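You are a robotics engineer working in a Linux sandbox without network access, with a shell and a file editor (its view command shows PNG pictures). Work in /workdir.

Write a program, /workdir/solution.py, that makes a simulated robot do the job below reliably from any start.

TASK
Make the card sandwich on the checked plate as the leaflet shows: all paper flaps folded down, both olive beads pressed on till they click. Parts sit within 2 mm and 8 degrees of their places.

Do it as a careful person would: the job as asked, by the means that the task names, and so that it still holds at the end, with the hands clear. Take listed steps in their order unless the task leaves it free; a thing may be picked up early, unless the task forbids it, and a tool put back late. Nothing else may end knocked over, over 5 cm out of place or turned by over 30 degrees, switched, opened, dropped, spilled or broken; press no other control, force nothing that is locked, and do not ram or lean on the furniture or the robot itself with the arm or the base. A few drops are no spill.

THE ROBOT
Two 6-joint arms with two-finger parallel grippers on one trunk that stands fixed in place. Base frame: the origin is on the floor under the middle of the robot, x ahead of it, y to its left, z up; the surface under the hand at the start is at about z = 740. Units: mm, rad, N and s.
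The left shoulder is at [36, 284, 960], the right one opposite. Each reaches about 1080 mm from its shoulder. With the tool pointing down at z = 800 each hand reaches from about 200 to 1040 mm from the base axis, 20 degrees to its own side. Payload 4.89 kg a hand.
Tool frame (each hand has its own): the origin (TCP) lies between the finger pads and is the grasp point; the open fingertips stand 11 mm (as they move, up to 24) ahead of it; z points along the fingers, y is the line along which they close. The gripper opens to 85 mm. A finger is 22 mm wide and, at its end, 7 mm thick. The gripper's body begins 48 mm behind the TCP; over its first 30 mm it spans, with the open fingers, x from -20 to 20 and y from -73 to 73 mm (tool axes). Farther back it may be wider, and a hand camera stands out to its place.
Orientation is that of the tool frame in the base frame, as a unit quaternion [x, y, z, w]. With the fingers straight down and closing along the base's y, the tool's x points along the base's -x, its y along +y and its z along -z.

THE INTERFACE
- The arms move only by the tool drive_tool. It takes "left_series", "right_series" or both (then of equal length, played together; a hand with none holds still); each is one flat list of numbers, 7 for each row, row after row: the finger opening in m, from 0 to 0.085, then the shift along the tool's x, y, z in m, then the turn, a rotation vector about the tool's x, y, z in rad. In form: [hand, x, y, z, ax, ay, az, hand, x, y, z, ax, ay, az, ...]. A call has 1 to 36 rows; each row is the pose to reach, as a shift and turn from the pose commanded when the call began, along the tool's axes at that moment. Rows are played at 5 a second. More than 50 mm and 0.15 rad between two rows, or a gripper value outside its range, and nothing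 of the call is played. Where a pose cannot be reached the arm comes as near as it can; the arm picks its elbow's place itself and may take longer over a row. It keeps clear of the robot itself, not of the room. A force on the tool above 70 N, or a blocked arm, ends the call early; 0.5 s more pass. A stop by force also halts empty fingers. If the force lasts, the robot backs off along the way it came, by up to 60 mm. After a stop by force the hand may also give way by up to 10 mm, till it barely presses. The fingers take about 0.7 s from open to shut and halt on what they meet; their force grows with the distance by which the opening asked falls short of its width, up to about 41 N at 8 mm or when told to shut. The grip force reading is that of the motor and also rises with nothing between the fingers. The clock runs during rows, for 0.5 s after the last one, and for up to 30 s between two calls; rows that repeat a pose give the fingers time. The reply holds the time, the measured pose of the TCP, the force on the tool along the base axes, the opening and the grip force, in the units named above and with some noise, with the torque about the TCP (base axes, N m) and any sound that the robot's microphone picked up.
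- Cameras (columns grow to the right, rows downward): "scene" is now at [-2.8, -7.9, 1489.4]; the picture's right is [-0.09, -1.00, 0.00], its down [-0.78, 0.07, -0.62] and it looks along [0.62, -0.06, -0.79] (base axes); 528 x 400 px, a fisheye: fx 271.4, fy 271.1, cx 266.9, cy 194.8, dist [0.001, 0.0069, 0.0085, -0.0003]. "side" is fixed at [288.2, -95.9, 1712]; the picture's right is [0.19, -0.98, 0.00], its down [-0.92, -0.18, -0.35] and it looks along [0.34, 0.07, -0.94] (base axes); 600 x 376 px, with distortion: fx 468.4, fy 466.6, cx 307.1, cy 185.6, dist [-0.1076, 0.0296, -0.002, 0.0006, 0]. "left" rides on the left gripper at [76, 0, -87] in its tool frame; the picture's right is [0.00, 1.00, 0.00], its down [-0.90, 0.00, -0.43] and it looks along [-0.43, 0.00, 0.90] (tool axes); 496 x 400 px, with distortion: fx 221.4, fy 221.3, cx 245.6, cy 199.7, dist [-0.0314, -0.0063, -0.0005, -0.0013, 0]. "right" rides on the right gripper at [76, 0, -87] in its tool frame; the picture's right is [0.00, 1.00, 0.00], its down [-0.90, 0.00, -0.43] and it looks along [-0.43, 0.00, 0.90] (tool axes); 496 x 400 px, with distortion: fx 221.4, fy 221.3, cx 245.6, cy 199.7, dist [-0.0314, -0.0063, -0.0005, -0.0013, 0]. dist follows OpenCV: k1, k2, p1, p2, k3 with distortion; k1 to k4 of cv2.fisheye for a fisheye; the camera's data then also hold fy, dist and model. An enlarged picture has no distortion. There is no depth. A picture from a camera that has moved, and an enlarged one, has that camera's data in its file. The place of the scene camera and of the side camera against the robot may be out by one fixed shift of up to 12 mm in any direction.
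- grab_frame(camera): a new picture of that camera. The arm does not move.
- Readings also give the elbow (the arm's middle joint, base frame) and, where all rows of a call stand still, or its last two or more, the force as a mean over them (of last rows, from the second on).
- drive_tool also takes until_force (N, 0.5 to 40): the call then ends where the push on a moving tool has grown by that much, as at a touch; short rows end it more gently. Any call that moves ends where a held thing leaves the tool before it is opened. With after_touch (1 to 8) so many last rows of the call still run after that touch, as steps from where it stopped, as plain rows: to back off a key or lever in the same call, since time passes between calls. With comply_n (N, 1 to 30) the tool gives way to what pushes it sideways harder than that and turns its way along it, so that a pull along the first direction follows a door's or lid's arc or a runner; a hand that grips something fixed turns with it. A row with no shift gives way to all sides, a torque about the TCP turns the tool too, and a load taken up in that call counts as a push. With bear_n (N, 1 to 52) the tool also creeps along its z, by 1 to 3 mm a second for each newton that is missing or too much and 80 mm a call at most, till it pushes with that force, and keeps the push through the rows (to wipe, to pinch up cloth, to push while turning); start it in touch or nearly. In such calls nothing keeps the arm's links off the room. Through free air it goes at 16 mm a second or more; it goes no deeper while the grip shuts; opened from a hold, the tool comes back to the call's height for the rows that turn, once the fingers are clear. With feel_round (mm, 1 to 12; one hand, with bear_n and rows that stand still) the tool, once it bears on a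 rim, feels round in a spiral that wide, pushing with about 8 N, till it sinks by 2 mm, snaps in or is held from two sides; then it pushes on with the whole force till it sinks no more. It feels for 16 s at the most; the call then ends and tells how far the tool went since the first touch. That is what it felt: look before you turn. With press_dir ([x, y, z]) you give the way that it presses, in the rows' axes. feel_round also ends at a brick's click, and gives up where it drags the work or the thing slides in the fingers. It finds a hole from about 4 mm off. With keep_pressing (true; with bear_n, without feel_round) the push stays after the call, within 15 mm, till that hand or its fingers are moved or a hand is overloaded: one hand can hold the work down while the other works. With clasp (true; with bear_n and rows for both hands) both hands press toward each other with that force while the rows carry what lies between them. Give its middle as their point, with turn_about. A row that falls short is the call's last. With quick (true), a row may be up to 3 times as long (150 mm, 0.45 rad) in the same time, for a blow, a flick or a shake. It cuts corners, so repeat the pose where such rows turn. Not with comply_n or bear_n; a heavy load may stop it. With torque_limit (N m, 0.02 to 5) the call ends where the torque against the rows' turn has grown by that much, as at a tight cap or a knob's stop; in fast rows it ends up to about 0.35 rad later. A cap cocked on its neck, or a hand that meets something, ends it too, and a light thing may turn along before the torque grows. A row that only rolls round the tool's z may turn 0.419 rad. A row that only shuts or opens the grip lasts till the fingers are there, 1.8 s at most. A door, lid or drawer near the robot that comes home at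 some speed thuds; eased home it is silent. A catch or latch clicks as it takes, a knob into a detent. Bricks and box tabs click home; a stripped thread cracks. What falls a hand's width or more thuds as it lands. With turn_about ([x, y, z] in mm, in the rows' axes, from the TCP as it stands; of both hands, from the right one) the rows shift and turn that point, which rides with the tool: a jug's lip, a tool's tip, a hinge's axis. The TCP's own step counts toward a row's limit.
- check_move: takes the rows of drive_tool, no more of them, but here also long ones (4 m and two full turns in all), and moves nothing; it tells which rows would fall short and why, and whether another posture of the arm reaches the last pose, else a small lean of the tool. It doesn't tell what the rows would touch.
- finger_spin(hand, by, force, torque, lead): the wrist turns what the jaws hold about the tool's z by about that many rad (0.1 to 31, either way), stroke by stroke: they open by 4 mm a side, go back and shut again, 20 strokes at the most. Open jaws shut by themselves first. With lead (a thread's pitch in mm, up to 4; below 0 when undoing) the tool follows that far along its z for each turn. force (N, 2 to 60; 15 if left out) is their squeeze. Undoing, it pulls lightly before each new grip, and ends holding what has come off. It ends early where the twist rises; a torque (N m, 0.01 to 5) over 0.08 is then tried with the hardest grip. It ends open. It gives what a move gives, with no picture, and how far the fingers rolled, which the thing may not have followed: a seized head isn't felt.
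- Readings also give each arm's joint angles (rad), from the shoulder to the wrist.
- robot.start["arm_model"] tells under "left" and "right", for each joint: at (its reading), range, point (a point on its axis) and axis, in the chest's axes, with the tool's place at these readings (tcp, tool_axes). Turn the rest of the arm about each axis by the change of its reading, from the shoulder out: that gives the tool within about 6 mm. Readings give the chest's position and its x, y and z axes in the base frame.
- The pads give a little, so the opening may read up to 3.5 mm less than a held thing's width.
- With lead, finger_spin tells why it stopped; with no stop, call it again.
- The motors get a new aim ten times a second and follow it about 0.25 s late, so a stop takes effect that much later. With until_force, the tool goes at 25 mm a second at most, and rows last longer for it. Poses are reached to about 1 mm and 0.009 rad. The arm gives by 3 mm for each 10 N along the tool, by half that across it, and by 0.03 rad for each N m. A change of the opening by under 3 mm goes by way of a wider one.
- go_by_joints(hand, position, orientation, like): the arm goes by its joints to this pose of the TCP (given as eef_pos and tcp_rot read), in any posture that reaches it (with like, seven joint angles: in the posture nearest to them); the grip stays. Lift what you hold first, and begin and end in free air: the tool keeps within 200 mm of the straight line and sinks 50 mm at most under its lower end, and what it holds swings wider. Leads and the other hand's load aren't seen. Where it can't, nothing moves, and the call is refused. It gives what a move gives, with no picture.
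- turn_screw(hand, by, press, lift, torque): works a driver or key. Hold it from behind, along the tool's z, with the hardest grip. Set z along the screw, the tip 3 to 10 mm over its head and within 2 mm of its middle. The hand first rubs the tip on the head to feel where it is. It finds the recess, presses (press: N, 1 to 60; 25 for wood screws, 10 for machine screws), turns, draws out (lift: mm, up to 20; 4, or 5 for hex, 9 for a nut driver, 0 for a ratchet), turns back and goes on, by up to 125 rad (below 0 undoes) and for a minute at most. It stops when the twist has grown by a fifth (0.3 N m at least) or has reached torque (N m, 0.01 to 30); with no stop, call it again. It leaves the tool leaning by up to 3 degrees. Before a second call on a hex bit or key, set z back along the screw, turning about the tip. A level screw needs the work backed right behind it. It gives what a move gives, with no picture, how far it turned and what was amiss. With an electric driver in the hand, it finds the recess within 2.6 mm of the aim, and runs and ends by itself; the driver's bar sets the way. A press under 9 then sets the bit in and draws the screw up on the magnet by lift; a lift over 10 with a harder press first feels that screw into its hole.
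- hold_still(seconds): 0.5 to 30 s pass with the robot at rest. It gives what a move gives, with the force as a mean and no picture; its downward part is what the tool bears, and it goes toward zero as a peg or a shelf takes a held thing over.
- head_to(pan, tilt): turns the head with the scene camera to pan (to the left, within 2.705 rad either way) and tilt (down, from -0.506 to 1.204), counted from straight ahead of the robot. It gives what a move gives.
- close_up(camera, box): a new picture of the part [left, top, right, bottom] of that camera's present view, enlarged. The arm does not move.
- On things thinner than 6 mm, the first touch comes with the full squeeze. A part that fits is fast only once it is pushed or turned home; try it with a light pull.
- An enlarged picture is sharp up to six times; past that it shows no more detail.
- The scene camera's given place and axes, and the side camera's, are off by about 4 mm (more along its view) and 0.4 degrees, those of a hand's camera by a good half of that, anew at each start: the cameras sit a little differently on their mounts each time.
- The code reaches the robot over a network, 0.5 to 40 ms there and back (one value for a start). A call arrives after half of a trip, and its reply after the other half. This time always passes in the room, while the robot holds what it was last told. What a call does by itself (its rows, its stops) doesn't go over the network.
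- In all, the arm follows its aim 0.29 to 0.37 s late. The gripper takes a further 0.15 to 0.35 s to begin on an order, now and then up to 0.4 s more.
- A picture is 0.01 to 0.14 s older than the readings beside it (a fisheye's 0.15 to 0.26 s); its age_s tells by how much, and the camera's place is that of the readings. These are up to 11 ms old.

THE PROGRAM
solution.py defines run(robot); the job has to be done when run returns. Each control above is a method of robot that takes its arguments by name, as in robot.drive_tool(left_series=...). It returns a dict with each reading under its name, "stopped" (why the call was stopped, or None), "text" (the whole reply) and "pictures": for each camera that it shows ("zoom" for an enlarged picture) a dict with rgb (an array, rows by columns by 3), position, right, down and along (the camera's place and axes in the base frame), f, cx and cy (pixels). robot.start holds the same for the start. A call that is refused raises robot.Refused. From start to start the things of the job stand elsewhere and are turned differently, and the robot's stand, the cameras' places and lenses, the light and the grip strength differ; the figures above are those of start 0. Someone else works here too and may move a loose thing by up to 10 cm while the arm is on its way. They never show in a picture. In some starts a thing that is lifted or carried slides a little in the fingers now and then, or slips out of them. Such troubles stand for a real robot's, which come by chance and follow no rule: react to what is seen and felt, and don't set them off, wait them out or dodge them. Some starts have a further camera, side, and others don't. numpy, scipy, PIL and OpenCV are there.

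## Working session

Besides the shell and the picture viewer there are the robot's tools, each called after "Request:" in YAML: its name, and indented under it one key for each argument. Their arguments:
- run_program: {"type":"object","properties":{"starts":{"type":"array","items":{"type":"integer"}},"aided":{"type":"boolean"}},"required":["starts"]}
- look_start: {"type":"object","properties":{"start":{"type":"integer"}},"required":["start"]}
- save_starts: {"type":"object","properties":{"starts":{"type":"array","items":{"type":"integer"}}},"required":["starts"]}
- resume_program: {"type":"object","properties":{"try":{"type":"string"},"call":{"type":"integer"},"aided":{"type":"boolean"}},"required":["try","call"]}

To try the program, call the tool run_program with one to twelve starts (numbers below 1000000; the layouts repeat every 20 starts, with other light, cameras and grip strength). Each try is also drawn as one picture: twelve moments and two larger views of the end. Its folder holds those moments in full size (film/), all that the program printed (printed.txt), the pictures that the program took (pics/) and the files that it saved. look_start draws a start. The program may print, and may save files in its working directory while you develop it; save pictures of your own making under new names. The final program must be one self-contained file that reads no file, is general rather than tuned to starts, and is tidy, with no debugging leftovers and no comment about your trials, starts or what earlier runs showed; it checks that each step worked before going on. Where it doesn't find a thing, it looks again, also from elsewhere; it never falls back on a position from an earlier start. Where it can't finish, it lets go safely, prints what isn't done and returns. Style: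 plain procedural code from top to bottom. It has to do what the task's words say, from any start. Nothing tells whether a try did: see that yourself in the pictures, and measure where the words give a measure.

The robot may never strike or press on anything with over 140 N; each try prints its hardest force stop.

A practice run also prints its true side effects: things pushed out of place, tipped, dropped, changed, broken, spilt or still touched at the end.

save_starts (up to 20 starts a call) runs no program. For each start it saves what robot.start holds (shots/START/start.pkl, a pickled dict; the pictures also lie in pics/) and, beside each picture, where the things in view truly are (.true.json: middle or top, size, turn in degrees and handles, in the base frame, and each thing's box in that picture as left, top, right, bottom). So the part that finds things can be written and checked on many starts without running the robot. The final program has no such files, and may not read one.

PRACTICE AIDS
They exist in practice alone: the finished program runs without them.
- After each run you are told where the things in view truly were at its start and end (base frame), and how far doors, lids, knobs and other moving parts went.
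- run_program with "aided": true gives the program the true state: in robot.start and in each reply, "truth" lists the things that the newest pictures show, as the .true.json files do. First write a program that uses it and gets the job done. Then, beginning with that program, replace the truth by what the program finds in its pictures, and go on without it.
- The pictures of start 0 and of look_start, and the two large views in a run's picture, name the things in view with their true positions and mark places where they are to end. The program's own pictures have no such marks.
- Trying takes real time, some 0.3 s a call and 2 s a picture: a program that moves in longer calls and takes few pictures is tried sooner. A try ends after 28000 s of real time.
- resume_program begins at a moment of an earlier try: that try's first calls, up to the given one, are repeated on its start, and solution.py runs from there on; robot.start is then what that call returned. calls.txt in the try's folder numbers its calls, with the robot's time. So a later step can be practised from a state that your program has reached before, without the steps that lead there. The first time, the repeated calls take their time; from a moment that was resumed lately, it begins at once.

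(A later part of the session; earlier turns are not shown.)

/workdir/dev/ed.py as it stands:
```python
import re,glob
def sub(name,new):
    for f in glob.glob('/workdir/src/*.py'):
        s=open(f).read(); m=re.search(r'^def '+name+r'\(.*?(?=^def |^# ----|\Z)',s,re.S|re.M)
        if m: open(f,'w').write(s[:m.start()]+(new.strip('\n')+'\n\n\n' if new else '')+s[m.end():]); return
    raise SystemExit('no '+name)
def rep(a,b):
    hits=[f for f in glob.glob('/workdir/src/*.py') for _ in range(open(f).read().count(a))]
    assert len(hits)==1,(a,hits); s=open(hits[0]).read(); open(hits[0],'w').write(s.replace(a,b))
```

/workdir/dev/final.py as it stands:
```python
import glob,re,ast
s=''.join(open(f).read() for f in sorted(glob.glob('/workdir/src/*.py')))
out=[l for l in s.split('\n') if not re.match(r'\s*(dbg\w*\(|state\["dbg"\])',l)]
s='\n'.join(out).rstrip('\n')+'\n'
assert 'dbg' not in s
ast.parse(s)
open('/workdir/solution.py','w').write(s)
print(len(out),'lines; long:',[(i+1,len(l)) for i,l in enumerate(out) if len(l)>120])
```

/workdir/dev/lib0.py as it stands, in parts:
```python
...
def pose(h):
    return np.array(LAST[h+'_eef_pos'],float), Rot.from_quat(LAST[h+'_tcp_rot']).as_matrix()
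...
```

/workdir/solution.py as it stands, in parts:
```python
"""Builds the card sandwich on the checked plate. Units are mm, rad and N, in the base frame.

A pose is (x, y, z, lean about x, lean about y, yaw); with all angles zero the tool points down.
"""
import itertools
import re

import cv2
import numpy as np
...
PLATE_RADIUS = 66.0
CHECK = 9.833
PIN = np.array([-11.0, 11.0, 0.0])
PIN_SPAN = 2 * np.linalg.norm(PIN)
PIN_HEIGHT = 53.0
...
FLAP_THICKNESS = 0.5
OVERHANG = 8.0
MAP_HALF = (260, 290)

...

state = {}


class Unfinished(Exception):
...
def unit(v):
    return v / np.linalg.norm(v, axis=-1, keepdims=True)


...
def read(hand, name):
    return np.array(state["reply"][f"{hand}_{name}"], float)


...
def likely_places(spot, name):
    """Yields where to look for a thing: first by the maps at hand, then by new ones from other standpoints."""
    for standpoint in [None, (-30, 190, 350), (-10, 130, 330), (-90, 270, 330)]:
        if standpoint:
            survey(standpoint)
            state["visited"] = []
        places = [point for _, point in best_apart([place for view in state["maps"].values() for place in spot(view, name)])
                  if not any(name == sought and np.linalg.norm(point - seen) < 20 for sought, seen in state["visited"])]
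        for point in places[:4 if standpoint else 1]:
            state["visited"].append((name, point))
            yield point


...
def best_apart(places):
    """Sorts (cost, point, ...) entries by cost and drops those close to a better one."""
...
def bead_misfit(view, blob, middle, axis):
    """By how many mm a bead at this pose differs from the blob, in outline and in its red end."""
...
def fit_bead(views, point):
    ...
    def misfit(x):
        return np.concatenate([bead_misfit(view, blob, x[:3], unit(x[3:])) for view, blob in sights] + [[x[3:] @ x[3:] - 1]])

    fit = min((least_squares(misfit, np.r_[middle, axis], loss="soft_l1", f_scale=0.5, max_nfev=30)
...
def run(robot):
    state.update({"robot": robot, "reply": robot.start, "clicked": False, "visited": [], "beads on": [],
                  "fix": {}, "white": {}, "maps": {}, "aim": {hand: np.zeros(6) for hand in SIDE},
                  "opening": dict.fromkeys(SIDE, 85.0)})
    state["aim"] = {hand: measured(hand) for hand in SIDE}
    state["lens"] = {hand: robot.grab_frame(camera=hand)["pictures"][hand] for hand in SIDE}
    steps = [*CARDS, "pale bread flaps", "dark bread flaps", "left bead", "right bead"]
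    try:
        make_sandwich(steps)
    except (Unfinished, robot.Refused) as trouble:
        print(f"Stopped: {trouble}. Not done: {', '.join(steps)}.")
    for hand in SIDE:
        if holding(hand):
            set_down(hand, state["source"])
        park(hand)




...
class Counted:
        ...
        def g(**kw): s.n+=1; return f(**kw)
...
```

```bash
cd /workdir; ls runs | tail -4; tail -14 solution.py | head -3; grep -c "class Deaf" solution.py; diff -r src src_028 | head -80
```

```text
029_start2
030_start3
031_start7
032_start3

_run=run
def run(robot):
1
diff -r src/a_core.py src_028/a_core.py
36c36
< # Crust: log brightness of the flaps against the face. Round: it can be gripped from any side.
---
> # Crust: log brightness of the flaps against the face.
38c38
<     "pale bread": {"size": (60, 57, 6), "tint": (0.10, -0.02, 0.10, -0.01), "crust": -0.2},
---
>     "pale bread": {"size": (60, 57, 6), "tint": (0.10, -0.02, 0.10, -0.01), "crust": -0.15},
43c43
<     "dark bread": {"size": (60, 57, 6), "tint": (0.10, -0.02, 0.10, -0.01), "crust": -0.7},
---
>     "dark bread": {"size": (60, 57, 6), "tint": (0.10, -0.02, 0.10, -0.01), "crust": -0.65},
252,253c252,253
< def look_twice(hand, point, half, outward=0):
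<     """A stereo pair of the point, from standpoints shifted outward to the hand's own side."""
---
> def look_twice(hand, point, half):
>     """A stereo pair of the point."""
255,256c255,256
<     for aside in (outward - 55, outward + 55):
<         travel(hand, make_pose(point + [-20, aside * SIDE[hand], 115]), opening=85, settle=2)
---
>     for side in (-SIDE[hand], SIDE[hand]):
>         travel(hand, make_pose(point + [-20, 55 * side, 115]), opening=85, settle=2)
diff -r src/c_see.py src_028/c_see.py
153c153
<     leans = [np.zeros(3)] + [turn(k * np.pi / 4)[:, 0] * slant for slant in (0.33, 0.66, 1.0, 1.3) for k in range(8)]
---
>     leans = [np.zeros(3)] + [turn(k * np.pi / 4)[:, 0] * slant for slant in (0.33, 0.66) for k in range(8)]
177c177
<     options = Rotation.from_rotvec(np.outer(np.radians(np.arange(-75, 76)), line)).as_matrix() @ rising
---
>     options = Rotation.from_rotvec(np.outer(np.radians(np.arange(-50, 51)), line)).as_matrix() @ rising
181c181
<     if max(matches) < 0.55 or best[2, 2] < 0.2:
---
>     if max(matches) < 0.55 or best[2, 2] < 0.6:
187,199c187,195
<     """Middle and axes of the named card's face, if it lies near the point or leans on a pin there."""
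<     looks = [(point, 0)]
<     if np.linalg.norm(point - state["plate"][0]) < PLATE_RADIUS:
<         looks += [(np.r_[point[:2], state["plate"][0][2] + 35], outward) for outward in (95, -95)]
<     for spot, outward in looks:
<         views = look_twice(hand, spot, 50, outward)
<         holes = fit_holes(views, spot)
<         dbg("card", name, spot, None if holes is None else holes.mean(0)); dbg_save("card", (name, spot, *views))
<         axes = None if holes is None else card_axes(views, holes)
<         dbg("lean", axes is not None and np.degrees(lean_to(axes[:, 2])))
<         if axes is not None and any(likest(view, holes.mean(0), axes) is CARDS[name] for view in views):
<             return holes.mean(0), axes
<     return None
---
>     """Middle and axes of the named card's face, if it lies near the point."""
>     views = look_twice(hand, point, 50)
>     holes = fit_holes(views, point)
>     dbg("card", name, point, None if holes is None else holes.mean(0)); dbg_save("card", (name, point, *views))
>     axes = None if holes is None else card_axes(views, holes)
>     dbg("lean", axes is not None and np.degrees(lean_to(axes[:, 2])))
>     if axes is None or all(likest(view, holes.mean(0), axes) is not CARDS[name] for view in views):
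>         return None
>     return holes.mean(0), axes
diff -r src/d_job.py src_028/d_job.py
64c64
<     eighths, offsets = (range(-4, 5), (0, -7, 7)) if "round" in card else ((-4, 0, 4), (0, -12, 12, -22, 22))
---
>     eighths, offsets = (range(-3, 5), (0, -7, 7)) if "round" in card else ((0, 4), (0, -12, 12, -22, 22))
71,73c71,72
<         camera_low, askew, _ = axes[2] @ turn(swing(angle))
<         alike = sum(np.exp(-np.hypot(wrap(angle - old[0], np.pi) / 0.5, (offset - old[1]) / 15)) for old in tried[1:])
<         return abs(askew) + 0.4 * max(camera_low, 0) + 0.06 * abs(angle - best) + 0.005 * abs(offset) + alike
---
>         alike = sum(np.exp(-np.linalg.norm(np.subtract(grip, old) / [0.5, 15])) for old in tried[1:])
>         return abs(axes[2] @ turn(swing(angle))[:, 1]) + 0.06 * abs(angle - best) + 0.005 * abs(offset) + alike
```

Request:
resume_program:
  try: "028_start44"
  call: 293
  aided: true

```text
start 44: the program ran to its end; ended at 518 s after 63 calls; force stops 0; side effects: none; picture: runs/033_start44/film.png
truly, at the start (base frame, mm): pale bread tile middle [557.0, 15.0, 767.0], turned -90.0 degrees; punched lettuce card middle [733.0, -365.0, 766.0], turned -86.0 degrees; punched ham card middle [733.0, 95.0, 766.0], turned -96.0 degrees; punched cheese card middle [733.0, -260.0, 766.0], turned -82.0 degrees; punched onion card middle [645.0, -365.0, 766.0], turned -93.0 degrees; dark bread tile middle [557.0, -285.0, 767.0], turned -90.0 degrees; punched bacon card middle [645.0, -10.0, 766.0], turned -86.0 degrees; punched tomato card middle [733.0, -10.0, 766.0], turned -96.0 degrees; punched egg card middle [645.0, 95.0, 766.0], turned -82.0 degrees; seeded bread tile middle [645.0, -260.0, 767.0], turned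 -90.0 degrees; olive bead middle [535.0, -43.0, 762.0], turned 54.0 degrees; olive bead middle [506.0, -203.0, 750.0], turned -106.0 degrees; pale bread tile left flap middle [557.0, 46.0, 775.0], turned to 70.0 degrees (shut 180.0, open 0.0); pale bread tile far flap middle [589.0, 15.0, 775.0], turned to 64.0 degrees (shut 180.0, open 0.0); pale bread tile near flap middle [524.0, 15.0, 775.0], turned to 60.0 degrees (shut 180.0, open 0.0); pale bread tile right flap middle [557.0, -16.0, 775.0], turned to 67.0 degrees (shut 180.0, open 0.0)
truly, at the end (base frame, mm): pale bread tile middle [615.0, -135.0, 769.0], turned -90.0 degrees; punched lettuce card middle [615.0, -135.0, 774.0], turned -89.0 degrees; punched ham card middle [615.0, -135.0, 777.0], turned -89.0 degrees; punched cheese card middle [615.0, -135.0, 780.0], turned -89.0 degrees; punched onion card middle [615.0, -135.0, 783.0], turned -89.0 degrees; dark bread tile middle [615.0, -135.0, 788.0], turned -89.0 degrees; punched bacon card middle [615.0, -134.0, 793.0], turned -90.0 degrees; punched tomato card middle [615.0, -135.0, 796.0], turned -90.0 degrees; punched egg card middle [614.0, -134.0, 799.0], turned -89.0 degrees; seeded bread tile middle [614.0, -135.0, 804.0], turned -89.0 degrees; olive bead middle [535.0, -43.0, 762.0], turned 54.0 degrees; olive bead middle [604.0, -124.0, 819.0], turned -156.0 degrees; blue napkin middle [644.0, -607.0, 764.0], its own corners [[699.0, -551.0, 779.0], [635.0, -561.0, 753.0], [592.0, -710.0, 773.0], [722.0, -635.0, 754.0]], 25% lying open; dark bread tile right flap middle [615.0, -159.0, 791.0], turned to 180.0 degrees (shut 180.0, open 0.0); yellow napkin middle [730.0, 341.0, 763.0], its own corners [[683.0, 355.0, 740.0], [653.0, 306.0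, 792.0], [830.0, 319.0, 768.0], [771.0, 305.0, 740.0]], 20% lying open; dark bread tile near flap middle [590.0, -135.0, 791.0], turned to 180.0 degrees (shut 180.0, open 0.0)
truly, parts that move: pale bread tile left flap turns from 180 (shut) to 0 (open) degrees: 70 at the start, 69.9 to 180 on the way, 180 at the end; pale bread tile far flap turns from 180 (shut) to 0 (open) degrees: 64 at the start, 64 to 180 on the way, 180 at the end; pale bread tile near flap turns from 180 (shut) to 0 (open) degrees: 60 at the start, 60 to 180 on the way, 180 at the end; pale bread tile right flap turns from 180 (shut) to 0 (open) degrees: 67 at the start, 67 to 180 on the way, 180 at the end; dark bread tile right flap turns from 180 (shut) to 0 (open) degrees: 67 at the start, 66.9 to 180 on the way, 180 at the end; dark bread tile far flap turns from 180 (shut) to 0 (open) degrees: 64 at the start, 64 to 180 on the way, 180 at the end; dark bread tile near flap turns from 180 (shut) to 0 (open) degrees: 60 at the start, 60 to 180 on the way, 180 at the end; dark bread tile left flap turns from 180 (shut) to 0 (open) degrees: 70 at the start, 69.8 to 180 on the way, 180 at the end
```

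```bash
cd /workdir; grep " press \| pull \|cap \|Error\|Unfin" runs/033_start44/log.txt | cut -c1-150
```

```text
[469] cap [ 506.76 -202.87  749.32] [-0.09 -0.04  8.71] 0.218
[491] press r [ 600.6 -121.1  837.1] [  0.15   0.06 -44.67] tip 812.8 F [0.5, 0.4, -0.3] op 15.2 35.1  []
[492] press r [ 600.6 -121.1  836.1] [  0.15   0.06 -44.67] tip 811.8 F [0.1, 0.2, 1.3] op 15.2 36.4  []
[493] press r [ 600.4 -121.   834.9] [  0.19   0.17 -44.67] tip 810.6 F [-0.5, 0.5, 2.0] op 15.2 35.9  ['heard: snap']
[493] press r [ 600.4 -121.   834.9] [  0.19   0.17 -44.67] tip 810.6 F [-0.9, -0.2, 5.0] op 15.8 35.4  []
[494] press r [ 600.5 -121.   834.8] [ -0.11   0.04 -44.67] tip 810.5 F [-3.1, -2.9, 10.2] op 15.8 35.4  []
[495] press r [ 600.5 -121.   834.6] [  0.11  -0.04 -44.67] tip 810.3 F [-4.9, -1.2, 13.6] op 15.8 35.1  []
[496] press r [ 600.4 -120.8  834. ] [ -0.09  -0.21 -44.67] tip 809.7 F [-3.6, -0.6, 16.5] op 15.8 35.4  []
[497] pull r [ 600.5 -120.8  833.8] [ -0.19  -0.17 -44.82] tip 809.5 F [-3.1, -3.4, 11.7] op 15.8 35.4  []
[498] pull r [ 600.5 -120.8  833.7] [ -0.19  -0.17 -44.82] tip 809.4 F [-3.0, -3.3, 8.8] op 15.8 35.1  []
[498] pull r [ 600.5 -120.9  833.7] [ -0.09  -0.21 -44.67] tip 809.4 F [-1.1, 0.5, 6.7] op 15.8 35.2  []
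[499] pull r [ 600.5 -120.8  833.6] [  0.11  -0.04 -44.67] tip 809.3 F [-0.1, 0.3, 5.5] op 15.8 34.9  []
[500] pull r [ 600.4 -120.8  833.5] [  0.11  -0.04 -44.67] tip 809.2 F [-0.3, 0.8, 3.0] op 15.8 35.3  []
[501] pull r [ 600.4 -120.8  833.5] [  0.15   0.06 -44.67] tip 809.2 F [-0.2, -0.1, 0.1] op 15.8 34.4  []
[502] pull r [ 600.3 -120.8  833.5] [  0.04   0.11 -44.67] tip 809.2 F [0.8, 0.0, -2.2] op 15.8 35.0  []
[503] pull r [ 600.2 -120.7  833.8] [  0.15   0.06 -44.67] tip 809.5 F [-0.8, 0.0, -6.5] op 15.8 35.3  []
[515] cap [ 604.19 -123.91  818.76] [-0.   -0.38  7.37] 0.009
```

```bash
cd /workdir/dev; cat > e.py <<'E'
from ed import *
rep('''        places = [point for _, point in best_apart([place for view in state["maps"].values() for place in spot(view, name)])
''','''        ranked = best_apart([place for view in state["maps"].values() for place in spot(view, name)])
        places = [point for _, point in ranked
''')
rep('''        return np.concatenate([bead_misfit(view, blob, x[:3], unit(x[3:])) for view, blob in sights] + [[x[3:] @ x[3:] - 1]])
''','''        errors = [bead_misfit(view, blob, x[:3], unit(x[3:])) for view, blob in sights]
        return np.concatenate([*errors, [x[3:] @ x[3:] - 1]])
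''')
rep('''"""Builds the card sandwich on the checked plate. Units are mm, rad and N, in the base frame.

A pose is''','''"""Builds the card sandwich on the checked plate.

The hand cameras are first calibrated on the plate's checks. Each card is found by its two holes and its
colours, gripped by its edges and threaded onto the plate's pins, and the flaps of the two lower bread tiles
are folded in. Last, a bead is pressed onto each pin till it clicks.

Units are mm, rad and N, in the base frame.
A pose is''')
rep('''
state = {}
''','''
# What is known so far: the newest readings, the commanded poses, the calibration and the plate's pose.
state = {}
''')
rep("OVERHANG = 8.0\n","OVERHANG = 8.0  # how far the fingertips reach below a gripped card\n")
rep("CHECK = 9.833\n","CHECK = 9.833  # side of one square of the plate's pattern\n")
rep("PIN = np.array([-11.0, 11.0, 0.0])\n","PIN = np.array([-11.0, 11.0, 0.0])  # the left pin, from the plate's middle; the right one is opposite\n")
rep("except (Unfinished, robot.Refused) as","except (Unfinished, robot.Refused, np.linalg.LinAlgError) as")
E
python e.py; python final.py; cat > chk.py <<'E'
import ast,collections,builtins
src=open('/workdir/solution.py').read(); t=ast.parse(src)
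loads=collections.Counter(n.id for n in ast.walk(t) if isinstance(n,ast.Name) and isinstance(n.ctx,ast.Load))
top=set()
for n in t.body:
    if isinstance(n,(ast.FunctionDef,ast.ClassDef)): top.add(n.name)
    elif isinstance(n,ast.Assign): top|={x.id for x in n.targets}
    elif isinstance(n,(ast.Import,ast.ImportFrom)): top|={a.asname or a.name for a in n.names}
print('unused top',[x for x in top if not loads[x]])
for f in t.body:
    if isinstance(f,ast.FunctionDef):
        st={n.id for n in ast.walk(f) if isinstance(n,ast.Name) and isinstance(n.ctx,ast.Store)}|{a.arg for a in ast.walk(f) if isinstance(a,ast.arg)}|{g.name for g in ast.walk(f) if isinstance(g,ast.FunctionDef) and g is not f}
        ld={n.id for n in ast.walk(f) if isinstance(n,ast.Name) and isinstance(n.ctx,ast.Load)}
        if st-ld-{'_'}: print(f.name,'unused',st-ld-{'_'})
        if ld-st-top-set(dir(builtins)): print(f.name,'undefined',ld-st-top-set(dir(builtins)))
        if st&top: print(f.name,'shadows',st&top)
E
python chk.py; grep -n "open(\|print(\|pickle\|truth\|start [0-9]" ../solution.py; sed -n 1,66p ../solution.py
```

```text
1058 lines; long: []
unused top ['run']
run undefined {'trouble'}
1051:        print(f"Stopped: {trouble}. Not done: {', '.join(steps)}.")
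"""Builds the card sandwich on the checked plate.

The hand cameras are first calibrated on the plate's checks. Each card is found by its two holes and its
colours, gripped by its edges and threaded onto the plate's pins, and the flaps of the two lower bread tiles
are folded in. Last, a bead is pressed onto each pin till it clicks.

Units are mm, rad and N, in the base frame.
A pose is (x, y, z, lean about x, lean about y, yaw); with all angles zero the tool points down.
"""
import itertools
import re

import cv2
import numpy as np
from scipy import ndimage, signal
from scipy.optimize import least_squares
from scipy.spatial.transform import Rotation

UP = np.array([0.0, 0.0, 1.0])
LEVEL = np.eye(3)
SIDE = {"left": 1, "right": -1}
TOOL_DOWN = np.diag([-1.0, 1.0, -1.0])
LENS_PLACE = np.array([75.6, 0.0, -86.5])
LENS_AXES = np.array([[0.0, 1.0, 0.0], [-0.9026, 0.0, -0.4305], [-0.4305, 0.0, 0.9026]]).T

TABLE = 740.0
PLATE_HEIGHT = 25.5
PLATE_RADIUS = 66.0
CHECK = 9.833  # side of one square of the plate's pattern
PIN = np.array([-11.0, 11.0, 0.0])  # the left pin, from the plate's middle; the right one is opposite
PIN_SPAN = 2 * np.linalg.norm(PIN)
PIN_HEIGHT = 53.0
CLEAR_HEIGHT = TABLE + PLATE_HEIGHT + PIN_HEIGHT + 45
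HOLE_RADIUS = 2.75
FLAP_THICKNESS = 0.5
OVERHANG = 8.0  # how far the fingertips reach below a gripped card
MAP_HALF = (260, 290)

# The layers in the leaflet's order. Size: x, y and thickness. Skew: turn of the edges against the holes.
# Tint: log red/green and log blue/green of the middle, then of the rest of the face.
# Crust: log brightness of the flaps against the face. Round: it can be gripped from any side.
CARDS = {
    "pale bread": {"size": (60, 57, 6), "tint": (0.10, -0.02, 0.10, -0.01), "crust": -0.2},
    "lettuce": {"size": (60, 69, 3), "tint": (-0.20, -0.67, -0.22, -0.71), "round": True},
    "ham": {"size": (57, 64, 3), "tint": (0.37, -0.02, 0.34, -0.01), "round": True},
    "cheese": {"size": (54, 54, 3), "tint": (0.22, -1.10, 0.21, -1.07), "skew": 0.105},
    "onion": {"size": (56, 56, 3), "tint": (0.19, 0.18, 0.28, 0.28), "round": True},
    "dark bread": {"size": (60, 57, 6), "tint": (0.10, -0.02, 0.10, -0.01), "crust": -0.7},
    "bacon": {"size": (46, 66, 3), "tint": (0.54, -0.25, 0.51, -0.23)},
    "tomato": {"size": (58, 58, 3), "tint": (1.17, -0.33, 1.21, -0.30), "round": True},
    "egg": {"size": (56, 62, 3), "tint": (0.32, -1.33, -0.01, -0.02), "round": True},
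    "seeded bread": {"size": (60, 57, 6), "tint": (0.21, -0.34, 0.22, -0.35)},
}
# Radius and height of the bead's outline about its middle, from the bored end to the red end.
BEAD = np.array([[5.0, -10.0], [8.0, -6.0], [8.0, 4.0], [4.5, 9.0], [2.6, 10.0]])
CAP_HEIGHT = 9.5

# What is known so far: the newest readings, the commanded poses, the calibration and the plate's pose.
state = {}


class Unfinished(Exception):
    """A step could not be done."""


# ---------------------------------------------------------------- geometry
```

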